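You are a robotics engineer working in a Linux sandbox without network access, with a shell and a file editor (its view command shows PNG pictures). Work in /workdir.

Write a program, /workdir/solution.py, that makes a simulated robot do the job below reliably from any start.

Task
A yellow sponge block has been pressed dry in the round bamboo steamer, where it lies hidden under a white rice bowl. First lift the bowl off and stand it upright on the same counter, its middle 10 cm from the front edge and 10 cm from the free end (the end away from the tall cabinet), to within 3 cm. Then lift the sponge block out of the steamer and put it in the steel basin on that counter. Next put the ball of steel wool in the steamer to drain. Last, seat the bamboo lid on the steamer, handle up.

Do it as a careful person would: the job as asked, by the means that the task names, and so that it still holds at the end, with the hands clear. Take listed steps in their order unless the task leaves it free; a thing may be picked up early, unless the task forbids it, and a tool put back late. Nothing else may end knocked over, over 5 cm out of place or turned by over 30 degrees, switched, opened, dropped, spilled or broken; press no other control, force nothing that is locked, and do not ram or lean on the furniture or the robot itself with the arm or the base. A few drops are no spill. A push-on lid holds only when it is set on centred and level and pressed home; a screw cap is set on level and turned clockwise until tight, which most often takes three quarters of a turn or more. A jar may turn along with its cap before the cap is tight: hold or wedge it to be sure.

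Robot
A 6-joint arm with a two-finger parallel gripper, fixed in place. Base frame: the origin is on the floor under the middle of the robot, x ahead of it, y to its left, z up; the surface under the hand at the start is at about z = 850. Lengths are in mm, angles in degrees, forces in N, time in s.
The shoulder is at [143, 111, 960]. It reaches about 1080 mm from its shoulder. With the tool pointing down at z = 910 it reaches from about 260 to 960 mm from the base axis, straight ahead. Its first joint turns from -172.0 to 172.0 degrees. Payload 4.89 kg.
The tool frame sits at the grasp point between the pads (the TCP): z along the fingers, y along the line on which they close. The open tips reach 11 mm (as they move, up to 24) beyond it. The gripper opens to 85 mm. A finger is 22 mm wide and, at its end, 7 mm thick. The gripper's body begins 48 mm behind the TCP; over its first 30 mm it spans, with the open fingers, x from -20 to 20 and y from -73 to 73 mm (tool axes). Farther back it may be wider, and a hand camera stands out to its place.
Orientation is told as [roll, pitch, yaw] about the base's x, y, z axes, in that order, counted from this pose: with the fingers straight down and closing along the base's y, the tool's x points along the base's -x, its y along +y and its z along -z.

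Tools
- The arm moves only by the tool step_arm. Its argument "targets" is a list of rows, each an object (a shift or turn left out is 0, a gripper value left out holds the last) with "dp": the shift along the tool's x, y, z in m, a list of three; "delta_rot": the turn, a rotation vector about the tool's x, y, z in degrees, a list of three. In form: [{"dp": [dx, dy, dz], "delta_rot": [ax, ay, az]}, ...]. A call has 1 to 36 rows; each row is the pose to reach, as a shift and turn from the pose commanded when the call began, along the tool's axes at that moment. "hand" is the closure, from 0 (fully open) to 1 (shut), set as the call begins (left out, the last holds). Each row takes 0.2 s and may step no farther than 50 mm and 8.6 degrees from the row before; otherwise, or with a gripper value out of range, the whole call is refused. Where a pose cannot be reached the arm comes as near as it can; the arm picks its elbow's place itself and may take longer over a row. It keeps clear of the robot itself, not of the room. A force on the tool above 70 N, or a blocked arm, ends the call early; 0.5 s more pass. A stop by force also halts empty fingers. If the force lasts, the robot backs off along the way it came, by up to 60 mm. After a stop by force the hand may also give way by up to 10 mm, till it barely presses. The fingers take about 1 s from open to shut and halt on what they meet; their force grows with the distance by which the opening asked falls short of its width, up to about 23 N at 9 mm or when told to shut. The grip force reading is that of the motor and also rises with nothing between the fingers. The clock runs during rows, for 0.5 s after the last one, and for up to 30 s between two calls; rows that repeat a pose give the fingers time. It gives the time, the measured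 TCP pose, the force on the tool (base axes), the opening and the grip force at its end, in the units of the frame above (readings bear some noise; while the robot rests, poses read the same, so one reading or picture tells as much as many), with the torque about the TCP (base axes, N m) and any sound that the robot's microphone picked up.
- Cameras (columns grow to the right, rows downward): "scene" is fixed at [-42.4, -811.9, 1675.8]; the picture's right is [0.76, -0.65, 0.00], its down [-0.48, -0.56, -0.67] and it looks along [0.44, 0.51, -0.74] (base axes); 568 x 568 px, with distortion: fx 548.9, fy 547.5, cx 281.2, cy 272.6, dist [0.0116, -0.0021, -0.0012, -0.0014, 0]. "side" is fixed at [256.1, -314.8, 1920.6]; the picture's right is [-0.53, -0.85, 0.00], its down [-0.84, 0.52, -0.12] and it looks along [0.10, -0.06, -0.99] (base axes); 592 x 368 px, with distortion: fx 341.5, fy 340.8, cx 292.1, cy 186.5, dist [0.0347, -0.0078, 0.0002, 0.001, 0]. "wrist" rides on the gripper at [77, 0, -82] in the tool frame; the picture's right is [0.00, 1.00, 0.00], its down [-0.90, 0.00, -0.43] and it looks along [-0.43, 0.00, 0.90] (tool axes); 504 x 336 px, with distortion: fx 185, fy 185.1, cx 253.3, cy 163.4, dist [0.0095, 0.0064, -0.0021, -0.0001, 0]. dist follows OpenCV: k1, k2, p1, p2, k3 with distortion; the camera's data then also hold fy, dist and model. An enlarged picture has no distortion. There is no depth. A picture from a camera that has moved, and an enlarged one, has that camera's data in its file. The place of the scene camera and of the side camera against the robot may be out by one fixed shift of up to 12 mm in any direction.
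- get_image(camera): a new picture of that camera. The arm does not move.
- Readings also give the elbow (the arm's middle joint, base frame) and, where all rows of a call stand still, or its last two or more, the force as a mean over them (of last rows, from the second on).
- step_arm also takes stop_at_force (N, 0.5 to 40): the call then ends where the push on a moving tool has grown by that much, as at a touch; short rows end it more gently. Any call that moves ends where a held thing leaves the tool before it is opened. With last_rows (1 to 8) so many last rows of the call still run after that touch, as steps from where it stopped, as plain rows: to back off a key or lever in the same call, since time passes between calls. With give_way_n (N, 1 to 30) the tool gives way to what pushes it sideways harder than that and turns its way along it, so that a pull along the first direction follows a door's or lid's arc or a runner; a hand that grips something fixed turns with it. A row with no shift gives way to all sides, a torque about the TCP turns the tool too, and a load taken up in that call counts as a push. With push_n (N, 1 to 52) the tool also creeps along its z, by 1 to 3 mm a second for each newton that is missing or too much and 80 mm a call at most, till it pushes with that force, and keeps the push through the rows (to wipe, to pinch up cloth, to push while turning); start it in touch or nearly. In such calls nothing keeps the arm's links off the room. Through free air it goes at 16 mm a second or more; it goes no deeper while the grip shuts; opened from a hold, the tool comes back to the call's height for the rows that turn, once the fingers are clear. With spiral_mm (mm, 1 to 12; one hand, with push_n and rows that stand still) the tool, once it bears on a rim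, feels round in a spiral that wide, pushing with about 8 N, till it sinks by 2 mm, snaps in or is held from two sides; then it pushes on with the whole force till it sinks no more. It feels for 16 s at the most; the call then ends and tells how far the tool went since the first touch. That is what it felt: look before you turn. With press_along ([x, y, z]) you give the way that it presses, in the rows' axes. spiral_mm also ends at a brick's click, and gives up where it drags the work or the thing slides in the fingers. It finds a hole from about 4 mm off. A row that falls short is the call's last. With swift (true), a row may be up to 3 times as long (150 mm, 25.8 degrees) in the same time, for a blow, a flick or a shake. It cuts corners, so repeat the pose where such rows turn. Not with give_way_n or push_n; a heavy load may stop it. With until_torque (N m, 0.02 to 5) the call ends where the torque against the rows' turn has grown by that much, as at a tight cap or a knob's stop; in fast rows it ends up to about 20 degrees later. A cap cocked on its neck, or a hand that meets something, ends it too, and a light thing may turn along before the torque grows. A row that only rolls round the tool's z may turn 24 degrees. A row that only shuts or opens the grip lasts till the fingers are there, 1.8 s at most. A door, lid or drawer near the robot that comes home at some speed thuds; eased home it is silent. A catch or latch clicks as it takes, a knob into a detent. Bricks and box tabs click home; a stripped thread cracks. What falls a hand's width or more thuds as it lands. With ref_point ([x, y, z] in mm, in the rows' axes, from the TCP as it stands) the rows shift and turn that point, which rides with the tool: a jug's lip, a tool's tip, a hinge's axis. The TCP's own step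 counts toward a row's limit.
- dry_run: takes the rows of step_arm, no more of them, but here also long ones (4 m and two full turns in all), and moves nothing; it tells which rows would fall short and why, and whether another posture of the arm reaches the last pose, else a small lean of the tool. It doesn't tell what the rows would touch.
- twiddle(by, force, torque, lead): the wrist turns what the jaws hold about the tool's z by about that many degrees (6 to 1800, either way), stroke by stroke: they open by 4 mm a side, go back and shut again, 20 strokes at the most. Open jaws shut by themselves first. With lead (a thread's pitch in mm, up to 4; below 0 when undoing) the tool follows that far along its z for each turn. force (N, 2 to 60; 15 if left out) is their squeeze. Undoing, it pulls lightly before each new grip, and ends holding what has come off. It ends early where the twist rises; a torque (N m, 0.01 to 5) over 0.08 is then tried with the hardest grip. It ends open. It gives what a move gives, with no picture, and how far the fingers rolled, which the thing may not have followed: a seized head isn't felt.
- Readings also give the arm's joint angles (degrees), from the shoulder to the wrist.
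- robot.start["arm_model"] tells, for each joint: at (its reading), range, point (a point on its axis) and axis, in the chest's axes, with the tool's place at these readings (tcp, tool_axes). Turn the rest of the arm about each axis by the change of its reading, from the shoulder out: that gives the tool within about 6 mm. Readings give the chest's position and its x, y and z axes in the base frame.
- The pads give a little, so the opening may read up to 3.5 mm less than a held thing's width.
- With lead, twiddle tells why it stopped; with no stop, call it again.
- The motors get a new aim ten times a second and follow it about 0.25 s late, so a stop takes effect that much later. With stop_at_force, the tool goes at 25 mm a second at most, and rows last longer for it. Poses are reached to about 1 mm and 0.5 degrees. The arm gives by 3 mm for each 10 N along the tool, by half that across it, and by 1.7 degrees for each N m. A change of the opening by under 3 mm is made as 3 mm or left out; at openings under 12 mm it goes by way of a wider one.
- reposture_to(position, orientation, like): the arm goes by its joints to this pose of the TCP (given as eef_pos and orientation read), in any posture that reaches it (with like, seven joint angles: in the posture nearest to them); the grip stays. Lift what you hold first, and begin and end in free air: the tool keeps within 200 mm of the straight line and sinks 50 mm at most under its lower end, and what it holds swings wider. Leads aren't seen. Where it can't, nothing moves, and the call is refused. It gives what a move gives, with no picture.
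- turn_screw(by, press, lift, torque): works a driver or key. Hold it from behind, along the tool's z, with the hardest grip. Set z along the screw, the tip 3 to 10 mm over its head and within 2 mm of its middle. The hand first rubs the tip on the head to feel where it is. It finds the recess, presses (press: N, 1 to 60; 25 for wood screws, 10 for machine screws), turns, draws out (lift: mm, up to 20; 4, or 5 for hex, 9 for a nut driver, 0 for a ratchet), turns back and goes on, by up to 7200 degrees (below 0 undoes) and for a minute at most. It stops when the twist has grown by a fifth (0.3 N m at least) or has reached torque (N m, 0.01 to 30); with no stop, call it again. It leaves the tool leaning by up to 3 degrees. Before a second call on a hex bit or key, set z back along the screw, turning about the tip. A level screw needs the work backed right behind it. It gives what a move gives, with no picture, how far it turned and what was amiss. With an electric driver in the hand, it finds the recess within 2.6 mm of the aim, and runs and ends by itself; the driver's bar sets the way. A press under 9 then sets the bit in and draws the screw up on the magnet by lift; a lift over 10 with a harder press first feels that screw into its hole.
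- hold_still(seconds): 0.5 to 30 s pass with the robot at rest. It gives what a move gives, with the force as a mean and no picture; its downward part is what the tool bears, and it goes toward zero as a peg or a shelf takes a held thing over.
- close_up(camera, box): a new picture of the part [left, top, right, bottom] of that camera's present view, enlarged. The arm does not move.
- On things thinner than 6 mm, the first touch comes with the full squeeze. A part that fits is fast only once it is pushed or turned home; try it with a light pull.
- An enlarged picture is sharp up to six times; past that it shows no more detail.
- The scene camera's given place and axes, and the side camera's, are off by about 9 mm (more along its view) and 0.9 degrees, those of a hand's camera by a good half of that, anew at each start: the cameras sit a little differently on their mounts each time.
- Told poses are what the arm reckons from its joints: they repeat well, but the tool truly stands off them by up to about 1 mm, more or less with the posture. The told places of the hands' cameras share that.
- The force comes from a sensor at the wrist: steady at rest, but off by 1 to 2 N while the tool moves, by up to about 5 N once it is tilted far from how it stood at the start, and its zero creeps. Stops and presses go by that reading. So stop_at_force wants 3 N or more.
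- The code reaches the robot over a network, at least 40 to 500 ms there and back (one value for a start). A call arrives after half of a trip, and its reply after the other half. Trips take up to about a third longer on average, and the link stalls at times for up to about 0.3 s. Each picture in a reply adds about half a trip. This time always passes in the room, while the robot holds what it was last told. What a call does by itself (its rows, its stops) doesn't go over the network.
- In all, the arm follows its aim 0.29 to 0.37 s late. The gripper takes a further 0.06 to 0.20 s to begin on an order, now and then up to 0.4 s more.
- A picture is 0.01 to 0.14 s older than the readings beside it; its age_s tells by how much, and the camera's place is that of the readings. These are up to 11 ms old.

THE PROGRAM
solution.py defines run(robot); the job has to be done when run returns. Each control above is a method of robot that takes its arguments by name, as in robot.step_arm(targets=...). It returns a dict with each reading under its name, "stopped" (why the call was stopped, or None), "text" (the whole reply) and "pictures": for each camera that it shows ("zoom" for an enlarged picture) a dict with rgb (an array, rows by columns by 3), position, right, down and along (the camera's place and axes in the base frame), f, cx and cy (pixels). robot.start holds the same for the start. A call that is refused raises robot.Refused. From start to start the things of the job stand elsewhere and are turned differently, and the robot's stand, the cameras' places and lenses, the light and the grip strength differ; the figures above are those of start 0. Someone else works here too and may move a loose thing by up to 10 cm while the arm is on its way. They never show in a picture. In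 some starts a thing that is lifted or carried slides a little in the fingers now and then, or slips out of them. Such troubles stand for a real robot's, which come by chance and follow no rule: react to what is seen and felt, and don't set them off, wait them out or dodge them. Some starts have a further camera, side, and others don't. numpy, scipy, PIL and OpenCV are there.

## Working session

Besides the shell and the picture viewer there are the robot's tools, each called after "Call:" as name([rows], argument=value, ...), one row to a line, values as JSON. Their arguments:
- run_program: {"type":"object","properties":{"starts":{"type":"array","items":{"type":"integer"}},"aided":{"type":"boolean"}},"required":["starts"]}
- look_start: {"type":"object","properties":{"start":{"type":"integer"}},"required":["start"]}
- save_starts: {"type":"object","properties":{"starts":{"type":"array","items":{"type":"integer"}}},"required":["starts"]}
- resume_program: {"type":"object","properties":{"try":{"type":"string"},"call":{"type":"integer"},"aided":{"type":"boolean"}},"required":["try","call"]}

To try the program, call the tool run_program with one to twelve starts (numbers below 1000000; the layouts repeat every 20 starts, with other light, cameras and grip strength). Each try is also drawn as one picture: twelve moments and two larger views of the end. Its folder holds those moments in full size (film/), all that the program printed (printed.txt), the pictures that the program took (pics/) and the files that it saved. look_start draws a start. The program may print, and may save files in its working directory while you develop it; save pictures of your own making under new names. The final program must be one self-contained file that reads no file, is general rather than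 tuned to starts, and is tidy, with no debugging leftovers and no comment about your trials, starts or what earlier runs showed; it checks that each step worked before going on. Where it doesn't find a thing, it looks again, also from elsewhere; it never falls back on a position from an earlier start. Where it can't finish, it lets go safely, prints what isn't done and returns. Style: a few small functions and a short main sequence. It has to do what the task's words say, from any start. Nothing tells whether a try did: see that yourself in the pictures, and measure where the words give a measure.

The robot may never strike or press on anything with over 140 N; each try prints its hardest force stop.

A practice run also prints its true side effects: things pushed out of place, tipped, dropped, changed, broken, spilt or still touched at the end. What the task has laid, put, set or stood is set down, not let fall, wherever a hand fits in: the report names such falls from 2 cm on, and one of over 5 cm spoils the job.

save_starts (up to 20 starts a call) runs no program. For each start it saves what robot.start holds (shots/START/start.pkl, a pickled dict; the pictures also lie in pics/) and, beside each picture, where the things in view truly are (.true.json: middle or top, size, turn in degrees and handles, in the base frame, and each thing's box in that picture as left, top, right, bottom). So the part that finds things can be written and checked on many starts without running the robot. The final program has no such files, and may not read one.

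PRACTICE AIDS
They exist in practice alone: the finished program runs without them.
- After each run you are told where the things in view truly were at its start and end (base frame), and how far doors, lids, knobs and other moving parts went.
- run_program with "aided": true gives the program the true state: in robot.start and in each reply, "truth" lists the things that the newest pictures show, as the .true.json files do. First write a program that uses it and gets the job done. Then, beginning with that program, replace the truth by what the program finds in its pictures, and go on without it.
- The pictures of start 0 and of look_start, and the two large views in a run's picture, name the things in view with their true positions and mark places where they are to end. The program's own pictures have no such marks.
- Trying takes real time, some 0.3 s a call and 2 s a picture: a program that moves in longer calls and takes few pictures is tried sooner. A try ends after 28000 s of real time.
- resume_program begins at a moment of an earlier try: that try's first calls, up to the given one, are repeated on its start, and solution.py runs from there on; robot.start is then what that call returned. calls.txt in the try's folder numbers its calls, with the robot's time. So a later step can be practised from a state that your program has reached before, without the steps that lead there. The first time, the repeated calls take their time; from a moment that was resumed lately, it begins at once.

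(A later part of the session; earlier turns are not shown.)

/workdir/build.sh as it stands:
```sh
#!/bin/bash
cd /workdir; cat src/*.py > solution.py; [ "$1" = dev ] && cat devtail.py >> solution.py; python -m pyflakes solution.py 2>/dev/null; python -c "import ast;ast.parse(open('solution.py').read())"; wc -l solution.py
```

Call:
run_program(starts=[112,113,114,115,116,117,118,119,120,121,122,123], aided=false)

```text
start 112: the program ran to its end; ended at 217 s after 102 calls; force stops 0; side effects: none; picture: runs/018_start112/film.png
truly, at the start (base frame, mm): white rice bowl middle [408.0, -267.0, 924.0], turned 135.0 degrees; top of the drawer unit top [476.0, -472.0, 850.0], turned 135.0 degrees; sponge middle [408.0, -267.0, 882.0]; steel basin middle [387.0, -514.0, 877.0], turned 135.0 degrees; steel scourer middle [516.0, -689.0, 865.0]; bamboo steamer middle [408.0, -267.0, 886.0], turned 135.0 degrees; steamer lid middle [663.0, -576.0, 876.0], turned 121.0 degrees
truly, at the end (base frame, mm): white rice bowl middle [256.0, -410.0, 877.0], turned 136.0 degrees; top of the drawer unit top [476.0, -472.0, 850.0], turned 135.0 degrees; sponge middle [386.0, -515.0, 872.0]; steel basin middle [387.0, -514.0, 877.0], turned 135.0 degrees; steel scourer middle [408.0, -268.0, 881.0]; bamboo steamer middle [408.0, -267.0, 886.0], turned 135.0 degrees; steamer lid middle [408.0, -266.0, 939.0], turned 122.0 degrees; kettle switch middle [676.0, -121.0, 888.0], turned to 0.0 degrees (shut 0.0, open 14.0); kettle lid middle [781.0, -153.0, 1065.0], turned to -0.0 degrees (shut 0.0, open 82.0); top drawer unit drawer middle [425.0, -418.0, 741.0], slid to 0.0 (shut 0.0, open 495.0); kettle middle [761.0, -172.0, 964.0], turned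 -135.0 degrees
truly, parts that move: kettle lid turns from 0 (shut) to 82 (open) degrees: -0 at the start, -0 to -0 on the way, -0 at the end; kettle switch turns from 0 (shut) to 14 (open) degrees: 0 at the start, 0 to 0 on the way, 0 at the end; top drawer unit drawer slides from 0 (shut) to 495 (open) mm: 0 at the start, 0 to 0 on the way, 0 at the end; second drawer unit drawer slides from 0 (shut) to 495 (open) mm: 0 at the start, 0 to 0 on the way, 0 at the end; third drawer unit drawer slides from 0 (shut) to 495 (open) mm: 0 at the start, 0 to 0 on the way, 0 at the end
All four steps are done.

start 113: the program ran to its end; ended at 260 s after 102 calls; force stops 0; side effects: none; picture: runs/018_start113/film.png
truly, at the start (base frame, mm): white rice bowl middle [419.0, -302.0, 924.0], turned 135.0 degrees; top of the drawer unit top [441.0, -507.0, 850.0], turned 135.0 degrees; sponge middle [419.0, -302.0, 882.0]; steel basin middle [370.0, -576.0, 877.0], turned 122.0 degrees; steel scourer middle [471.0, -753.0, 865.0]; bamboo steamer middle [419.0, -302.0, 886.0], turned 135.0 degrees; steamer lid middle [646.0, -528.0, 876.0], turned 135.0 degrees
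truly, at the end (base frame, mm): white rice bowl middle [219.0, -447.0, 877.0], turned 137.0 degrees; top of the drawer unit top [441.0, -507.0, 850.0], turned 135.0 degrees; sponge middle [369.0, -578.0, 871.0]; steel basin middle [370.0, -576.0, 877.0], turned 122.0 degrees; steel scourer middle [418.0, -300.0, 881.0]; bamboo steamer middle [419.0, -302.0, 886.0], turned 135.0 degrees; steamer lid middle [419.0, -303.0, 939.0], turned 136.0 degrees; kettle lid middle [746.0, -188.0, 1065.0], turned to -0.0 degrees (shut 0.0, open 82.0); kettle switch middle [641.0, -156.0, 888.0], turned to 0.0 degrees (shut 0.0, open 14.0); kettle middle [726.0, -208.0, 964.0], turned -135.0 degrees; top drawer unit drawer middle [390.0, -453.0, 741.0], slid to 0.0 (shut 0.0, open 495.0); kettle base middle [748.0, -185.0, 861.0], turned -135.0 degrees
truly, parts that move: kettle lid turns from 0 (shut) to 82 (open) degrees: -0 at the start, -0 to -0 on the way, -0 at the end; kettle switch turns from 0 (shut) to 14 (open) degrees: 0 at the start, 0 to 0 on the way, 0 at the end; top drawer unit drawer slides from 0 (shut) to 495 (open) mm: 0 at the start, 0 to 0 on the way, 0 at the end; second drawer unit drawer slides from 0 (shut) to 495 (open) mm: 0 at the start, 0 to 0 on the way, 0 at the end; third drawer unit drawer slides from 0 (shut) to 495 (open) mm: 0 at the start, 0 to 0 on the way, 0 at the end
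All four steps are done.

start 114: the program ran to its end; ended at 274 s after 125 calls; force stops 0; side effects: none; picture: runs/018_start114/film.png
truly, at the start (base frame, mm): white rice bowl middle [451.0, -380.0, 924.0], turned 135.0 degrees; top of the drawer unit top [476.0, -542.0, 850.0], turned 135.0 degrees; sponge middle [451.0, -380.0, 882.0]; steel basin middle [430.0, -628.0, 877.0], turned 135.0 degrees; steel scourer middle [606.0, -784.0, 865.0]; bamboo steamer middle [451.0, -380.0, 886.0], turned 135.0 degrees; steamer lid middle [713.0, -600.0, 876.0], turned 43.0 degrees
truly, at the end (base frame, mm): white rice bowl middle [260.0, -480.0, 877.0], turned 122.0 degrees; top of the drawer unit top [476.0, -542.0, 850.0], turned 135.0 degrees; sponge middle [429.0, -629.0, 872.0]; steel basin middle [430.0, -628.0, 877.0], turned 135.0 degrees; steel scourer middle [444.0, -376.0, 881.0]; bamboo steamer middle [451.0, -380.0, 886.0], turned 135.0 degrees; steamer lid middle [451.0, -380.0, 939.0], turned 42.0 degrees; kettle lid middle [781.0, -223.0, 1065.0], turned to -0.0 degrees (shut 0.0, open 82.0); kettle switch middle [676.0, -192.0, 888.0], turned to 0.0 degrees (shut 0.0, open 14.0); kettle middle [761.0, -243.0, 964.0], turned -135.0 degrees; top drawer unit drawer middle [425.0, -489.0, 741.0], slid to 0.0 (shut 0.0, open 495.0)
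truly, parts that move: kettle lid turns from 0 (shut) to 82 (open) degrees: -0 at the start, -0 to -0 on the way, -0 at the end; kettle switch turns from 0 (shut) to 14 (open) degrees: 0 at the start, 0 to 0 on the way, 0 at the end; top drawer unit drawer slides from 0 (shut) to 495 (open) mm: 0 at the start, 0 to 0 on the way, 0 at the end; second drawer unit drawer slides from 0 (shut) to 495 (open) mm: 0 at the start, 0 to 0 on the way, 0 at the end; third drawer unit drawer slides from 0 (shut) to 495 (open) mm: 0 at the start, 0 to 0 on the way, 0 at the end
Trouble with the lid: the arm fell short.
Trouble with the lid: the arm fell short.
All four steps are done.

start 115: the program ran to its end; ended at 258 s after 110 calls; force stops 0; side effects: none; picture: runs/018_start115/film.png
truly, at the start (base frame, mm): white rice bowl middle [452.0, -269.0, 924.0], turned 135.0 degrees; top of the drawer unit top [476.0, -472.0, 850.0], turned 135.0 degrees; sponge middle [452.0, -269.0, 882.0]; steel basin middle [412.0, -543.0, 877.0], turned 134.0 degrees; steel scourer middle [495.0, -735.0, 865.0]; bamboo steamer middle [452.0, -269.0, 886.0], turned 135.0 degrees; steamer lid middle [667.0, -472.0, 876.0], turned 128.0 degrees
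truly, at the end (base frame, mm): white rice bowl middle [255.0, -413.0, 877.0], turned 120.0 degrees; top of the drawer unit top [476.0, -472.0, 850.0], turned 135.0 degrees; sponge middle [411.0, -544.0, 871.0]; steel basin middle [412.0, -543.0, 877.0], turned 134.0 degrees; steel scourer middle [453.0, -270.0, 881.0]; bamboo steamer middle [452.0, -269.0, 886.0], turned 135.0 degrees; steamer lid middle [454.0, -270.0, 939.0], turned 130.0 degrees; kettle lid middle [781.0, -153.0, 1065.0], turned to -0.0 degrees (shut 0.0, open 82.0); kettle switch middle [676.0, -121.0, 888.0], turned to 0.0 degrees (shut 0.0, open 14.0); kettle middle [761.0, -172.0, 964.0], turned -135.0 degrees; top drawer unit drawer middle [425.0, -418.0, 741.0], slid to 0.0 (shut 0.0, open 495.0); kettle base middle [783.0, -150.0, 861.0], turned -135.0 degrees
truly, parts that move: kettle lid turns from 0 (shut) to 82 (open) degrees: -0 at the start, -0 to -0 on the way, -0 at the end; kettle switch turns from 0 (shut) to 14 (open) degrees: 0 at the start, 0 to 0 on the way, 0 at the end; top drawer unit drawer slides from 0 (shut) to 495 (open) mm: 0 at the start, 0 to 0 on the way, 0 at the end; second drawer unit drawer slides from 0 (shut) to 495 (open) mm: 0 at the start, 0 to 0 on the way, 0 at the end
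All four steps are done.

start 116: the program ran to its end; ended at 229 s after 104 calls; force stops 0; side effects: none; picture: runs/018_start116/film.png
truly, at the start (base frame, mm): white rice bowl middle [459.0, -388.0, 924.0], turned 135.0 degrees; top of the drawer unit top [476.0, -542.0, 850.0], turned 135.0 degrees; sponge middle [459.0, -388.0, 882.0]; steel basin middle [402.0, -641.0, 877.0], turned -147.0 degrees; steel scourer middle [576.0, -764.0, 865.0]; bamboo steamer middle [459.0, -388.0, 886.0], turned 135.0 degrees; steamer lid middle [685.0, -614.0, 876.0], turned 135.0 degrees; kettle lid middle [781.0, -223.0, 1065.0], turned to -0.0 degrees (shut 0.0, open 82.0); kettle switch middle [676.0, -192.0, 888.0], turned to 0.0 degrees (shut 0.0, open 14.0)
truly, at the end (base frame, mm): white rice bowl middle [255.0, -484.0, 877.0], turned 139.0 degrees; top of the drawer unit top [476.0, -542.0, 850.0], turned 135.0 degrees; sponge middle [401.0, -641.0, 870.0]; steel basin middle [402.0, -641.0, 877.0], turned -147.0 degrees; steel scourer middle [455.0, -384.0, 881.0]; bamboo steamer middle [459.0, -388.0, 886.0], turned 135.0 degrees; steamer lid middle [458.0, -388.0, 939.0], turned 136.0 degrees; kettle lid middle [781.0, -223.0, 1065.0], turned to -0.0 degrees (shut 0.0, open 82.0); kettle switch middle [676.0, -192.0, 888.0], turned to 0.0 degrees (shut 0.0, open 14.0); kettle middle [761.0, -243.0, 964.0], turned -135.0 degrees; top drawer unit drawer middle [425.0, -489.0, 741.0], slid to 0.0 (shut 0.0, open 495.0)
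truly, parts that move: kettle lid turns from 0 (shut) to 82 (open) degrees: -0 at the start, -0 to -0 on the way, -0 at the end; kettle switch turns from 0 (shut) to 14 (open) degrees: 0 at the start, 0 to 0 on the way, 0 at the end; top drawer unit drawer slides from 0 (shut) to 495 (open) mm: 0 at the start, 0 to 0 on the way, 0 at the end; second drawer unit drawer slides from 0 (shut) to 495 (open) mm: 0 at the start, 0 to 0 on the way, 0 at the end; third drawer unit drawer slides from 0 (shut) to 495 (open) mm: 0 at the start, 0 to 0 on the way, 0 at the end
All four steps are done.

start 117: the program ran to its end; ended at 216 s after 102 calls; force stops 0; side effects: none; picture: runs/018_start117/film.png
truly, at the start (base frame, mm): white rice bowl middle [409.0, -338.0, 924.0], turned 135.0 degrees; top of the drawer unit top [441.0, -507.0, 850.0], turned 135.0 degrees; sponge middle [409.0, -338.0, 882.0]; steel basin middle [354.0, -602.0, 877.0], turned 20.0 degrees; steel scourer middle [541.0, -749.0, 865.0]; bamboo steamer middle [409.0, -338.0, 886.0], turned 135.0 degrees; steamer lid middle [635.0, -564.0, 876.0], turned 135.0 degrees; kettle lid middle [746.0, -188.0, 1065.0], turned to -0.0 degrees (shut 0.0, open 82.0); kettle switch middle [641.0, -156.0, 888.0], turned to 0.0 degrees (shut 0.0, open 14.0); kettle middle [726.0, -208.0, 964.0], turned -135.0 degrees
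truly, at the end (base frame, mm): white rice bowl middle [222.0, -444.0, 877.0], turned 123.0 degrees; top of the drawer unit top [441.0, -507.0, 850.0], turned 135.0 degrees; sponge middle [354.0, -603.0, 872.0]; steel basin middle [354.0, -603.0, 877.0], turned 20.0 degrees; steel scourer middle [403.0, -331.0, 881.0]; bamboo steamer middle [409.0, -338.0, 886.0], turned 135.0 degrees; steamer lid middle [409.0, -337.0, 939.0], turned 136.0 degrees; kettle lid middle [746.0, -188.0, 1065.0], turned to -0.0 degrees (shut 0.0, open 82.0); kettle switch middle [641.0, -156.0, 888.0], turned to 0.0 degrees (shut 0.0, open 14.0); kettle middle [726.0, -208.0, 964.0], turned -135.0 degrees; top drawer unit drawer middle [390.0, -453.0, 741.0], slid to 0.0 (shut 0.0, open 495.0)
truly, parts that move: kettle lid turns from 0 (shut) to 82 (open) degrees: -0 at the start, -0 to -0 on the way, -0 at the end; kettle switch turns from 0 (shut) to 14 (open) degrees: 0 at the start, 0 to 0 on the way, 0 at the end; top drawer unit drawer slides from 0 (shut) to 495 (open) mm: 0 at the start, 0 to 0 on the way, 0 at the end; second drawer unit drawer slides from 0 (shut) to 495 (open) mm: 0 at the start, 0 to 0 on the way, 0 at the end; third drawer unit drawer slides from 0 (shut) to 495 (open) mm: 0 at the start, 0 to 0 on the way, 0 at the end
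All four steps are done.

start 118: the program ran to its end; ended at 300 s after 122 calls; force stops 0; side effects: none; picture: runs/018_start118/film.png
truly, at the start (base frame, mm): white rice bowl middle [368.0, -297.0, 924.0], turned 135.0 degrees; top of the drawer unit top [441.0, -507.0, 850.0], turned 135.0 degrees; sponge middle [368.0, -297.0, 882.0]; steel basin middle [346.0, -544.0, 877.0], turned 135.0 degrees; steel scourer middle [476.0, -775.0, 865.0]; bamboo steamer middle [368.0, -297.0, 886.0], turned 135.0 degrees; steamer lid middle [638.0, -570.0, 876.0], turned -118.0 degrees; kettle lid middle [746.0, -188.0, 1065.0], turned to -0.0 degrees (shut 0.0, open 82.0); kettle switch middle [641.0, -156.0, 888.0], turned to 0.0 degrees (shut 0.0, open 14.0); kettle middle [726.0, -208.0, 964.0], turned -135.0 degrees; kettle base middle [748.0, -185.0, 861.0], turned -135.0 degrees
truly, at the end (base frame, mm): white rice bowl middle [221.0, -445.0, 877.0], turned 136.0 degrees; top of the drawer unit top [441.0, -507.0, 850.0], turned 135.0 degrees; sponge middle [347.0, -545.0, 872.0]; steel basin middle [347.0, -545.0, 877.0], turned 135.0 degrees; steel scourer middle [367.0, -297.0, 881.0]; bamboo steamer middle [368.0, -297.0, 886.0], turned 135.0 degrees; steamer lid middle [367.0, -297.0, 939.0], turned -122.0 degrees; kettle switch middle [641.0, -156.0, 888.0], turned to 0.0 degrees (shut 0.0, open 14.0); kettle lid middle [746.0, -188.0, 1065.0], turned to -0.0 degrees (shut 0.0, open 82.0); top drawer unit drawer middle [390.0, -453.0, 741.0], slid to 0.0 (shut 0.0, open 495.0); kettle middle [726.0, -208.0, 964.0], turned -135.0 degrees
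truly, parts that move: kettle lid turns from 0 (shut) to 82 (open) degrees: -0 at the start, -0 to -0 on the way, -0 at the end; kettle switch turns from 0 (shut) to 14 (open) degrees: 0 at the start, 0 to 0 on the way, 0 at the end; top drawer unit drawer slides from 0 (shut) to 495 (open) mm: 0 at the start, 0 to 0 on the way, 0 at the end; second drawer unit drawer slides from 0 (shut) to 495 (open) mm: 0 at the start, 0 to 0 on the way, 0 at the end; third drawer unit drawer slides from 0 (shut) to 495 (open) mm: 0 at the start, 0 to 0 on the way, 0 at the end
Trouble with the lid: it is no longer between the fingers.
All four steps are done.

start 119: the program ran to its end; ended at 249 s after 102 calls; force stops 0; side effects: none; picture: runs/018_start119/film.png
truly, at the start (base frame, mm): white rice bowl middle [378.0, -378.0, 924.0], turned 135.0 degrees; top of the drawer unit top [441.0, -578.0, 850.0], turned 135.0 degrees; sponge middle [378.0, -378.0, 882.0]; steel basin middle [339.0, -660.0, 877.0], turned 68.0 degrees; steel scourer middle [689.0, -709.0, 865.0]; bamboo steamer middle [378.0, -378.0, 886.0], turned 135.0 degrees; steamer lid middle [553.0, -537.0, 876.0], turned -54.0 degrees
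truly, at the end (base frame, mm): white rice bowl middle [219.0, -515.0, 877.0], turned 122.0 degrees; top of the drawer unit top [441.0, -578.0, 850.0], turned 135.0 degrees; sponge middle [339.0, -661.0, 872.0]; steel basin middle [339.0, -660.0, 877.0], turned 68.0 degrees; steel scourer middle [368.0, -367.0, 881.0]; bamboo steamer middle [378.0, -378.0, 886.0], turned 135.0 degrees; steamer lid middle [378.0, -378.0, 939.0], turned -54.0 degrees; kettle switch middle [641.0, -227.0, 888.0], turned to 0.0 degrees (shut 0.0, open 14.0); kettle lid middle [746.0, -259.0, 1065.0], turned to -0.0 degrees (shut 0.0, open 82.0); top drawer unit drawer middle [390.0, -524.0, 741.0], slid to 0.0 (shut 0.0, open 495.0); kettle middle [726.0, -278.0, 964.0], turned -135.0 degrees
truly, parts that move: kettle lid turns from 0 (shut) to 82 (open) degrees: -0 at the start, -0 to -0 on the way, -0 at the end; kettle switch turns from 0 (shut) to 14 (open) degrees: 0 at the start, 0 to 0 on the way, 0 at the end; top drawer unit drawer slides from 0 (shut) to 495 (open) mm: 0 at the start, 0 to 0 on the way, 0 at the end; second drawer unit drawer slides from 0 (shut) to 495 (open) mm: 0 at the start, 0 to 0 on the way, 0 at the end; third drawer unit drawer slides from 0 (shut) to 495 (open) mm: 0 at the start, 0 to 0 on the way, 0 at the end
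All four steps are done.

start 120: the program ran to its end; ended at 208 s after 102 calls; force stops 0; side effects: none; picture: runs/018_start120/film.png
truly, at the start (base frame, mm): white rice bowl middle [370.0, -281.0, 924.0], turned 135.0 degrees; top of the drawer unit top [441.0, -436.0, 850.0], turned 135.0 degrees; sponge middle [370.0, -281.0, 882.0]; steel basin middle [349.0, -528.0, 877.0], turned 135.0 degrees; steel scourer middle [495.0, -723.0, 865.0]; bamboo steamer middle [370.0, -281.0, 886.0], turned 135.0 degrees; steamer lid middle [612.0, -456.0, 876.0], turned 13.0 degrees; top drawer unit drawer middle [390.0, -383.0, 741.0], slid to 0.0 (shut 0.0, open 495.0)
truly, at the end (base frame, mm): white rice bowl middle [221.0, -375.0, 877.0], turned 136.0 degrees; top of the drawer unit top [441.0, -436.0, 850.0], turned 135.0 degrees; sponge middle [349.0, -528.0, 871.0]; steel basin middle [348.0, -528.0, 877.0], turned 135.0 degrees; steel scourer middle [364.0, -274.0, 881.0]; bamboo steamer middle [370.0, -281.0, 886.0], turned 135.0 degrees; steamer lid middle [370.0, -281.0, 939.0], turned 14.0 degrees; top drawer unit drawer middle [390.0, -383.0, 741.0], slid to 0.0 (shut 0.0, open 495.0); kettle switch middle [641.0, -86.0, 888.0], turned to 0.0 degrees (shut 0.0, open 14.0); kettle lid middle [746.0, -117.0, 1065.0], turned to -0.0 degrees (shut 0.0, open 82.0); kettle middle [726.0, -137.0, 964.0], turned -135.0 degrees
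truly, parts that move: top drawer unit drawer slides from 0 (shut) to 495 (open) mm: 0 at the start, 0 to 0 on the way, 0 at the end; kettle switch turns from 0 (shut) to 14 (open) degrees: 0 at the start, 0 to 0 on the way, 0 at the end; kettle lid turns from 0 (shut) to 82 (open) degrees: -0 at the start, -0 to -0 on the way, -0 at the end; second drawer unit drawer slides from 0 (shut) to 495 (open) mm: 0 at the start, 0 to 0 on the way, 0 at the end; third drawer unit drawer slides from 0 (shut) to 495 (open) mm: 0 at the start, 0 to 0 on the way, 0 at the end
All four steps are done.

start 121: the program ran to its end; ended at 234 s after 102 calls; force stops 0; side effects: none; picture: runs/018_start121/film.png
truly, at the start (base frame, mm): white rice bowl middle [342.0, -379.0, 924.0], turned 135.0 degrees; top of the drawer unit top [405.0, -542.0, 850.0], turned 135.0 degrees; sponge middle [342.0, -379.0, 882.0]; steel basin middle [321.0, -626.0, 877.0], turned 135.0 degrees; steel scourer middle [427.0, -728.0, 865.0]; bamboo steamer middle [342.0, -379.0, 886.0], turned 135.0 degrees; steamer lid middle [593.0, -577.0, 876.0], turned -53.0 degrees
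truly, at the end (base frame, mm): white rice bowl middle [185.0, -481.0, 877.0], turned 137.0 degrees; top of the drawer unit top [405.0, -542.0, 850.0], turned 135.0 degrees; sponge middle [321.0, -626.0, 871.0]; steel basin middle [321.0, -626.0, 877.0], turned 135.0 degrees; steel scourer middle [343.0, -381.0, 881.0]; bamboo steamer middle [342.0, -379.0, 886.0], turned 135.0 degrees; steamer lid middle [343.0, -380.0, 939.0], turned -52.0 degrees; kettle switch middle [605.0, -192.0, 888.0], turned to 0.0 degrees (shut 0.0, open 14.0); top drawer unit drawer middle [354.0, -489.0, 741.0], slid to 0.0 (shut 0.0, open 495.0); kettle lid middle [711.0, -223.0, 1065.0], turned to -0.0 degrees (shut 0.0, open 82.0); kettle middle [691.0, -243.0, 964.0], turned -135.0 degrees
truly, parts that move: kettle lid turns from 0 (shut) to 82 (open) degrees: -0 at the start, -0 to -0 on the way, -0 at the end; top drawer unit drawer slides from 0 (shut) to 495 (open) mm: 0 at the start, 0 to 0 on the way, 0 at the end; kettle switch turns from 0 (shut) to 14 (open) degrees: 0 at the start, 0 to 0 on the way, 0 at the end; second drawer unit drawer slides from 0 (shut) to 495 (open) mm: 0 at the start, 0 to 0 on the way, 0 at the end; third drawer unit drawer slides from 0 (shut) to 495 (open) mm: 0 at the start, 0 to 0 on the way, 0 at the end
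All four steps are done.

start 122: the program ran to its end; ended at 250 s after 102 calls; force stops 0; side effects: none; picture: runs/018_start122/film.png
truly, at the start (base frame, mm): white rice bowl middle [381.0, -340.0, 924.0], turned 135.0 degrees; top of the drawer unit top [405.0, -542.0, 850.0], turned 135.0 degrees; sponge middle [381.0, -340.0, 882.0]; steel basin middle [330.0, -614.0, 877.0], turned 41.0 degrees; steel scourer middle [424.0, -739.0, 865.0]; bamboo steamer middle [381.0, -340.0, 886.0], turned 135.0 degrees; steamer lid middle [607.0, -566.0, 876.0], turned 135.0 degrees; kettle lid middle [711.0, -223.0, 1065.0], turned to -0.0 degrees (shut 0.0, open 82.0); kettle switch middle [605.0, -192.0, 888.0], turned to 0.0 degrees (shut 0.0, open 14.0); kettle middle [691.0, -243.0, 964.0], turned -135.0 degrees; top drawer unit drawer middle [354.0, -489.0, 741.0], slid to 0.0 (shut 0.0, open 495.0); kettle base middle [713.0, -221.0, 861.0], turned -135.0 degrees
truly, at the end (base frame, mm): white rice bowl middle [185.0, -483.0, 877.0], turned 136.0 degrees; top of the drawer unit top [405.0, -542.0, 850.0], turned 135.0 degrees; sponge middle [330.0, -615.0, 871.0]; steel basin middle [330.0, -614.0, 877.0], turned 41.0 degrees; steel scourer middle [379.0, -339.0, 881.0]; bamboo steamer middle [381.0, -340.0, 886.0], turned 135.0 degrees; steamer lid middle [381.0, -341.0, 939.0], turned 136.0 degrees; kettle lid middle [711.0, -223.0, 1065.0], turned to -0.0 degrees (shut 0.0, open 82.0); kettle switch middle [605.0, -192.0, 888.0], turned to 0.0 degrees (shut 0.0, open 14.0); kettle middle [691.0, -243.0, 964.0], turned -135.0 degrees; top drawer unit drawer middle [354.0, -489.0, 741.0], slid to 0.0 (shut 0.0, open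 495.0); kettle base middle [713.0, -221.0, 861.0], turned -135.0 degrees
truly, parts that move: kettle lid turns from 0 (shut) to 82 (open) degrees: -0 at the start, -0 to -0 on the way, -0 at the end; kettle switch turns from 0 (shut) to 14 (open) degrees: 0 at the start, 0 to 0 on the way, 0 at the end; top drawer unit drawer slides from 0 (shut) to 495 (open) mm: 0 at the start, 0 to 0 on the way, 0 at the end; second drawer unit drawer slides from 0 (shut) to 495 (open) mm: 0 at the start, 0 to 0 on the way, 0 at the end; third drawer unit drawer slides from 0 (shut) to 495 (open) mm: 0 at the start, 0 to 0 on the way, 0 at the end
All four steps are done.

start 123: the program ran to its end; ended at 279 s after 121 calls; force stops 0; side effects: none; picture: runs/018_start123/film.png
truly, at the start (base frame, mm): white rice bowl middle [381.0, -381.0, 924.0], turned 135.0 degrees; top of the drawer unit top [405.0, -542.0, 850.0], turned 135.0 degrees; sponge middle [381.0, -381.0, 882.0]; steel basin middle [332.0, -631.0, 877.0], turned -42.0 degrees; steel scourer middle [469.0, -738.0, 865.0]; bamboo steamer middle [381.0, -381.0, 886.0], turned 135.0 degrees; steamer lid middle [560.0, -542.0, 876.0], turned 36.0 degrees; kettle lid middle [711.0, -223.0, 1065.0], turned to -0.0 degrees (shut 0.0, open 82.0); kettle middle [691.0, -243.0, 964.0], turned -135.0 degrees; kettle switch middle [605.0, -192.0, 888.0], turned to 0.0 degrees (shut 0.0, open 14.0); kettle base plug middle [840.0, -529.0, 1100.0], turned -135.0 degrees
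truly, at the end (base frame, mm): white rice bowl middle [186.0, -482.0, 877.0], turned 135.0 degrees; top of the drawer unit top [405.0, -542.0, 850.0], turned 135.0 degrees; sponge middle [332.0, -631.0, 871.0]; steel basin middle [332.0, -631.0, 877.0], turned -42.0 degrees; steel scourer middle [383.0, -383.0, 881.0]; bamboo steamer middle [381.0, -381.0, 886.0], turned 135.0 degrees; steamer lid middle [382.0, -381.0, 939.0], turned 38.0 degrees; kettle lid middle [711.0, -223.0, 1065.0], turned to -0.0 degrees (shut 0.0, open 82.0); kettle switch middle [605.0, -192.0, 888.0], turned to 0.0 degrees (shut 0.0, open 14.0); kettle middle [691.0, -243.0, 964.0], turned -135.0 degrees; top drawer unit drawer middle [354.0, -489.0, 741.0], slid to 0.0 (shut 0.0, open 495.0)
truly, parts that move: kettle lid turns from 0 (shut) to 82 (open) degrees: -0 at the start, -0 to -0 on the way, -0 at the end; kettle switch turns from 0 (shut) to 14 (open) degrees: 0 at the start, 0 to 0 on the way, 0 at the end; top drawer unit drawer slides from 0 (shut) to 495 (open) mm: 0 at the start, 0 to 0 on the way, 0 at the end; second drawer unit drawer slides from 0 (shut) to 495 (open) mm: 0 at the start, 0 to 0 on the way, 0 at the end; third drawer unit drawer slides from 0 (shut) to 495 (open) mm: 0 at the start, 0 to 0 on the way, 0 at the end
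Trouble with the lid: it is no longer between the fingers.
All four steps are done.
```

```bash
cd /workdir && sed -n '78,125p' runs/018_start114/calls.txt | cut -c1-220; ls runs/018_start114 runs/018_start114/pics | head -60
```

```text
78 168.9 s get_image
79 172.3 s step_arm
80 172.5 s get_image
81 178.2 s step_arm
82 178.5 s get_image
83 181.0 s step_arm
84 182.8 s step_arm
85 184.1 s hold_still
86 185.8 s step_arm
87 188.0 s step_arm
88 192.4 s step_arm
89 192.7 s get_image
90 196.0 s step_arm
91 196.3 s get_image
92 202.1 s step_arm
93 202.3 s get_image
94 204.8 s step_arm
95 206.7 s step_arm
96 208.0 s hold_still
97 209.7 s step_arm
98 212.0 s step_arm
99 216.5 s step_arm
100 216.7 s get_image
101 220.1 s step_arm
102 220.3 s get_image
103 226.1 s step_arm
104 226.3 s get_image
105 228.9 s step_arm
106 231.3 s step_arm
107 231.6 s get_image
108 237.3 s step_arm
109 237.5 s get_image
110 239.9 s step_arm
111 242.5 s step_arm
112 244.3 s step_arm
113 249.4 s step_arm
114 249.7 s get_image
115 251.2 s step_arm
116 251.5 s get_image
117 253.5 s step_arm
118 254.9 s step_arm
119 256.8 s step_arm
120 259.0 s step_arm
121 261.1 s step_arm
122 267.5 s step_arm
123 267.7 s get_image
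124 273.5 s step_arm
125 273.8 s get_image
runs/018_start114:
calls.txt
film
film.png
pics
printed.txt
solution.py

runs/018_start114/pics:
000_scene.json
000_scene.png
000_side.json
000_side.png
000_wrist.json
000_wrist.png
001_scene.json
001_scene.png
003_wrist.json
003_wrist.png
006_wrist.json
006_wrist.png
008_wrist.json
008_wrist.png
011_wrist.json
011_wrist.png
013_wrist.json
013_wrist.png
016_wrist.json
016_wrist.png
018_wrist.json
018_wrist.png
021_wrist.json
021_wrist.png
025_wrist.json
025_wrist.png
032_wrist.json
032_wrist.png
034_wrist.json
034_wrist.png
043_wrist.json
043_wrist.png
046_wrist.json
046_wrist.png
048_wrist.json
048_wrist.png
052_wrist.json
052_wrist.png
059_wrist.json
059_wrist.png
068_wrist.json
068_wrist.png
070_wrist.json
070_wrist.png
072_wrist.json
072_wrist.png
075_wrist.json
075_wrist.png
079_wrist.json
079_wrist.png
086_wrist.json
```

View /workdir/runs/018_start114/film.png

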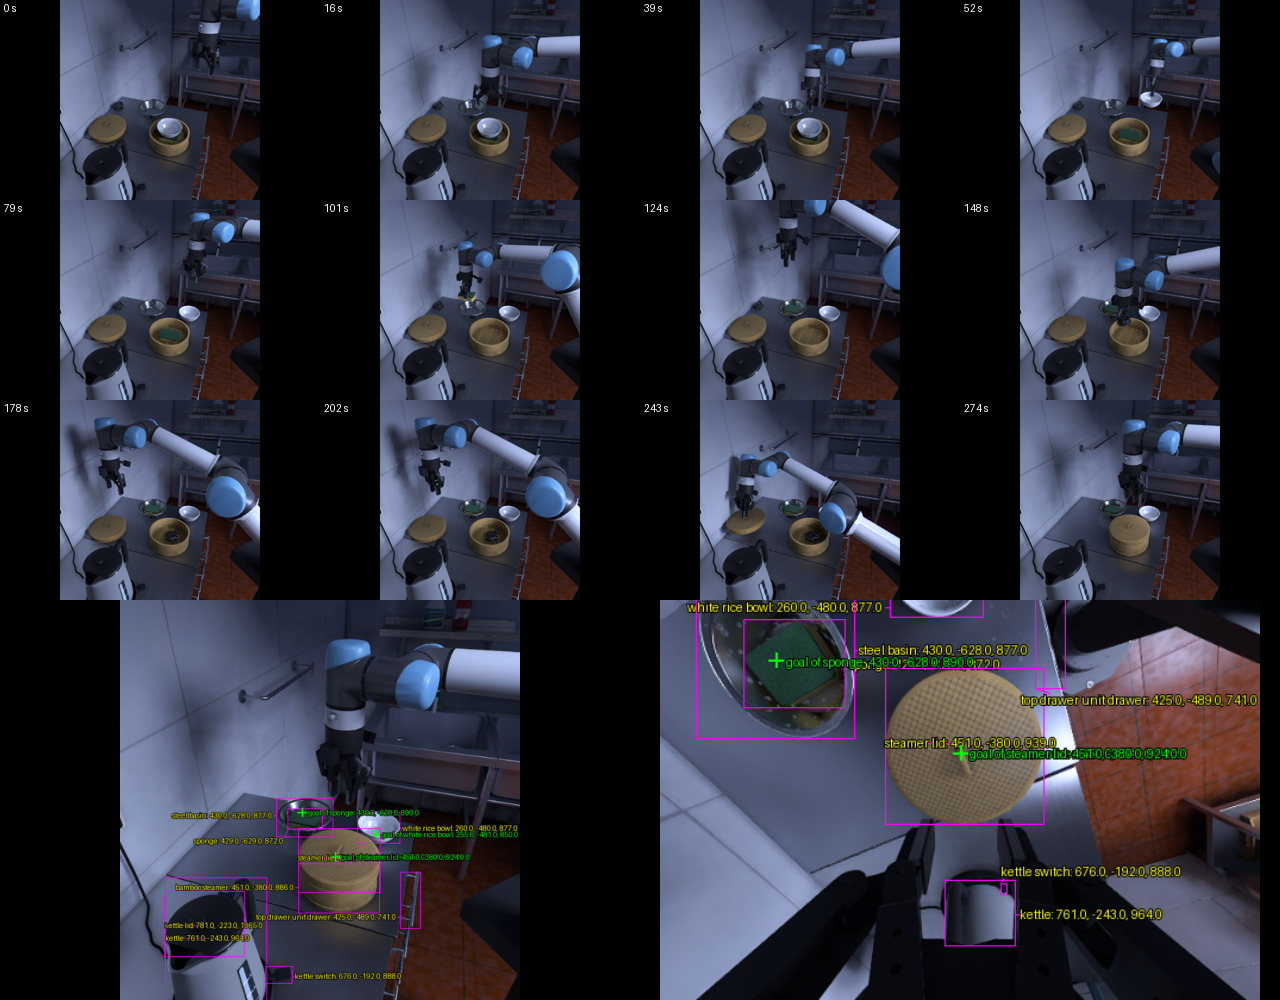

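```bash
cd /workdir && cp solution.py old/final_v1.py && ./build.sh dev
```

```text
864 solution.py
```

Call:
run_program(starts=[114,115,118,123], aided=true)

```text
start 114: the program ran to its end; ended at 283 s after 131 calls; force stops 0; side effects: none; picture: runs/019_start114/film.png
truly, at the start (base frame, mm): white rice bowl middle [451.0, -380.0, 924.0], turned 135.0 degrees; top of the drawer unit top [476.0, -542.0, 850.0], turned 135.0 degrees; sponge middle [451.0, -380.0, 882.0]; steel basin middle [430.0, -628.0, 877.0], turned 135.0 degrees; steel scourer middle [606.0, -784.0, 865.0]; bamboo steamer middle [451.0, -380.0, 886.0], turned 135.0 degrees; steamer lid middle [713.0, -600.0, 876.0], turned 43.0 degrees
truly, at the end (base frame, mm): white rice bowl middle [259.0, -481.0, 877.0], turned 122.0 degrees; top of the drawer unit top [476.0, -542.0, 850.0], turned 135.0 degrees; sponge middle [429.0, -629.0, 872.0]; steel basin middle [430.0, -628.0, 877.0], turned 135.0 degrees; steel scourer middle [444.0, -376.0, 881.0]; bamboo steamer middle [451.0, -380.0, 886.0], turned 135.0 degrees; steamer lid middle [713.0, -600.0, 876.0], turned 43.0 degrees; kettle base plug middle [911.0, -529.0, 1100.0], turned -135.0 degrees; kettle base cord middle [889.0, -457.0, 906.0]; kettle lid middle [781.0, -223.0, 1065.0], turned to -0.0 degrees (shut 0.0, open 82.0); kettle middle [761.0, -243.0, 964.0], turned -135.0 degrees; top drawer unit drawer middle [425.0, -489.0, 741.0], slid to 0.0 (shut 0.0, open 495.0); kettle switch middle [676.0, -192.0, 888.0], turned to 0.0 degrees (shut 0.0, open 14.0); kettle base middle [783.0, -221.0, 861.0], turned -135.0 degrees
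truly, parts that move: kettle lid turns from 0 (shut) to 82 (open) degrees: -0 at the start, -0 to -0 on the way, -0 at the end; kettle switch turns from 0 (shut) to 14 (open) degrees: 0 at the start, 0 to 0 on the way, 0 at the end; top drawer unit drawer slides from 0 (shut) to 495 (open) mm: 0 at the start, 0 to 0 on the way, 0 at the end; second drawer unit drawer slides from 0 (shut) to 495 (open) mm: 0 at the start, 0 to 0 on the way, 0 at the end; third drawer unit drawer slides from 0 (shut) to 495 (open) mm: 0 at the start, 0 to 0 on the way, 0 at the end
Trouble with the lid: the arm fell short.
Trouble with the lid: the arm fell short.
Trouble with the lid: the arm fell short.
Trouble with the lid: the arm fell short.
Trouble with the lid: the arm fell short.
Stopped: the lid could not be put in its place. Not done: lid.

start 115: the program ran to its end; ended at 246 s after 102 calls; force stops 0; side effects: none; picture: runs/019_start115/film.png
truly, at the start (base frame, mm): white rice bowl middle [452.0, -269.0, 924.0], turned 135.0 degrees; top of the drawer unit top [476.0, -472.0, 850.0], turned 135.0 degrees; sponge middle [452.0, -269.0, 882.0]; steel basin middle [412.0, -543.0, 877.0], turned 134.0 degrees; steel scourer middle [495.0, -735.0, 865.0]; bamboo steamer middle [452.0, -269.0, 886.0], turned 135.0 degrees; steamer lid middle [667.0, -472.0, 876.0], turned 128.0 degrees
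truly, at the end (base frame, mm): white rice bowl middle [256.0, -413.0, 877.0], turned 123.0 degrees; top of the drawer unit top [476.0, -472.0, 850.0], turned 135.0 degrees; sponge middle [411.0, -543.0, 871.0]; steel basin middle [412.0, -543.0, 877.0], turned 134.0 degrees; steel scourer middle [453.0, -269.0, 881.0]; bamboo steamer middle [452.0, -269.0, 886.0], turned 135.0 degrees; steamer lid middle [451.0, -269.0, 939.0], turned 130.0 degrees; kettle lid middle [781.0, -153.0, 1065.0], turned to -0.0 degrees (shut 0.0, open 82.0); kettle switch middle [676.0, -121.0, 888.0], turned to 0.0 degrees (shut 0.0, open 14.0); kettle middle [761.0, -172.0, 964.0], turned -135.0 degrees; top drawer unit drawer middle [425.0, -418.0, 741.0], slid to 0.0 (shut 0.0, open 495.0); kettle base middle [783.0, -150.0, 861.0], turned -135.0 degrees
truly, parts that move: kettle lid turns from 0 (shut) to 82 (open) degrees: -0 at the start, -0 to -0 on the way, -0 at the end; kettle switch turns from 0 (shut) to 14 (open) degrees: 0 at the start, 0 to 0 on the way, 0 at the end; top drawer unit drawer slides from 0 (shut) to 495 (open) mm: 0 at the start, 0 to 0 on the way, 0 at the end; second drawer unit drawer slides from 0 (shut) to 495 (open) mm: 0 at the start, 0 to 0 on the way, 0 at the end
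All four steps are done.

start 118: the program ran to its end; ended at 251 s after 103 calls; force stops 0; side effects: none; picture: runs/019_start118/film.png
truly, at the start (base frame, mm): white rice bowl middle [368.0, -297.0, 924.0], turned 135.0 degrees; top of the drawer unit top [441.0, -507.0, 850.0], turned 135.0 degrees; sponge middle [368.0, -297.0, 882.0]; steel basin middle [346.0, -544.0, 877.0], turned 135.0 degrees; steel scourer middle [476.0, -775.0, 865.0]; bamboo steamer middle [368.0, -297.0, 886.0], turned 135.0 degrees; steamer lid middle [638.0, -570.0, 876.0], turned -118.0 degrees; kettle lid middle [746.0, -188.0, 1065.0], turned to -0.0 degrees (shut 0.0, open 82.0); kettle switch middle [641.0, -156.0, 888.0], turned to 0.0 degrees (shut 0.0, open 14.0); kettle middle [726.0, -208.0, 964.0], turned -135.0 degrees; kettle base middle [748.0, -185.0, 861.0], turned -135.0 degrees
truly, at the end (base frame, mm): white rice bowl middle [220.0, -445.0, 877.0], turned 136.0 degrees; top of the drawer unit top [441.0, -507.0, 850.0], turned 135.0 degrees; sponge middle [346.0, -545.0, 872.0]; steel basin middle [346.0, -544.0, 877.0], turned 135.0 degrees; steel scourer middle [367.0, -297.0, 881.0]; bamboo steamer middle [368.0, -297.0, 886.0], turned 135.0 degrees; steamer lid middle [367.0, -298.0, 939.0], turned -120.0 degrees; kettle switch middle [641.0, -156.0, 888.0], turned to 0.0 degrees (shut 0.0, open 14.0); kettle lid middle [746.0, -188.0, 1065.0], turned to -0.0 degrees (shut 0.0, open 82.0); top drawer unit drawer middle [390.0, -453.0, 741.0], slid to 0.0 (shut 0.0, open 495.0); kettle middle [726.0, -208.0, 964.0], turned -135.0 degrees
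truly, parts that move: kettle lid turns from 0 (shut) to 82 (open) degrees: -0 at the start, -0 to -0 on the way, -0 at the end; kettle switch turns from 0 (shut) to 14 (open) degrees: 0 at the start, 0 to 0 on the way, 0 at the end; top drawer unit drawer slides from 0 (shut) to 495 (open) mm: 0 at the start, 0 to 0 on the way, 0 at the end; second drawer unit drawer slides from 0 (shut) to 495 (open) mm: 0 at the start, 0 to 0 on the way, 0 at the end; third drawer unit drawer slides from 0 (shut) to 495 (open) mm: 0 at the start, 0 to 0 on the way, 0 at the end
All four steps are done.

start 123: the program ran to its end; ended at 270 s after 118 calls; force stops 0; side effects: none; picture: runs/019_start123/film.png
truly, at the start (base frame, mm): white rice bowl middle [381.0, -381.0, 924.0], turned 135.0 degrees; top of the drawer unit top [405.0, -542.0, 850.0], turned 135.0 degrees; sponge middle [381.0, -381.0, 882.0]; steel basin middle [332.0, -631.0, 877.0], turned -42.0 degrees; steel scourer middle [469.0, -738.0, 865.0]; bamboo steamer middle [381.0, -381.0, 886.0], turned 135.0 degrees; steamer lid middle [560.0, -542.0, 876.0], turned 36.0 degrees; kettle lid middle [711.0, -223.0, 1065.0], turned to -0.0 degrees (shut 0.0, open 82.0); kettle middle [691.0, -243.0, 964.0], turned -135.0 degrees; kettle switch middle [605.0, -192.0, 888.0], turned to 0.0 degrees (shut 0.0, open 14.0); kettle base plug middle [840.0, -529.0, 1100.0], turned -135.0 degrees
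truly, at the end (base frame, mm): white rice bowl middle [185.0, -483.0, 877.0], turned 135.0 degrees; top of the drawer unit top [405.0, -542.0, 850.0], turned 135.0 degrees; sponge middle [332.0, -631.0, 871.0]; steel basin middle [332.0, -631.0, 877.0], turned -42.0 degrees; steel scourer middle [382.0, -383.0, 881.0]; bamboo steamer middle [381.0, -381.0, 886.0], turned 135.0 degrees; steamer lid middle [382.0, -382.0, 939.0], turned 36.0 degrees; kettle lid middle [711.0, -223.0, 1065.0], turned to -0.0 degrees (shut 0.0, open 82.0); kettle switch middle [605.0, -192.0, 888.0], turned to 0.0 degrees (shut 0.0, open 14.0); kettle middle [691.0, -243.0, 964.0], turned -135.0 degrees; top drawer unit drawer middle [354.0, -489.0, 741.0], slid to 0.0 (shut 0.0, open 495.0)
truly, parts that move: kettle lid turns from 0 (shut) to 82 (open) degrees: -0 at the start, -0 to -0 on the way, -0 at the end; kettle switch turns from 0 (shut) to 14 (open) degrees: 0 at the start, 0 to 0 on the way, 0 at the end; top drawer unit drawer slides from 0 (shut) to 495 (open) mm: 0 at the start, 0 to 0 on the way, 0 at the end; second drawer unit drawer slides from 0 (shut) to 495 (open) mm: 0 at the start, 0 to 0 on the way, 0 at the end; third drawer unit drawer slides from 0 (shut) to 495 (open) mm: 0 at the start, 0 to 0 on the way, 0 at the end
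Trouble with the lid: stopped in row 7: the held thing left the tool; the commanded pose is now the measured one.
All four steps are done.
```

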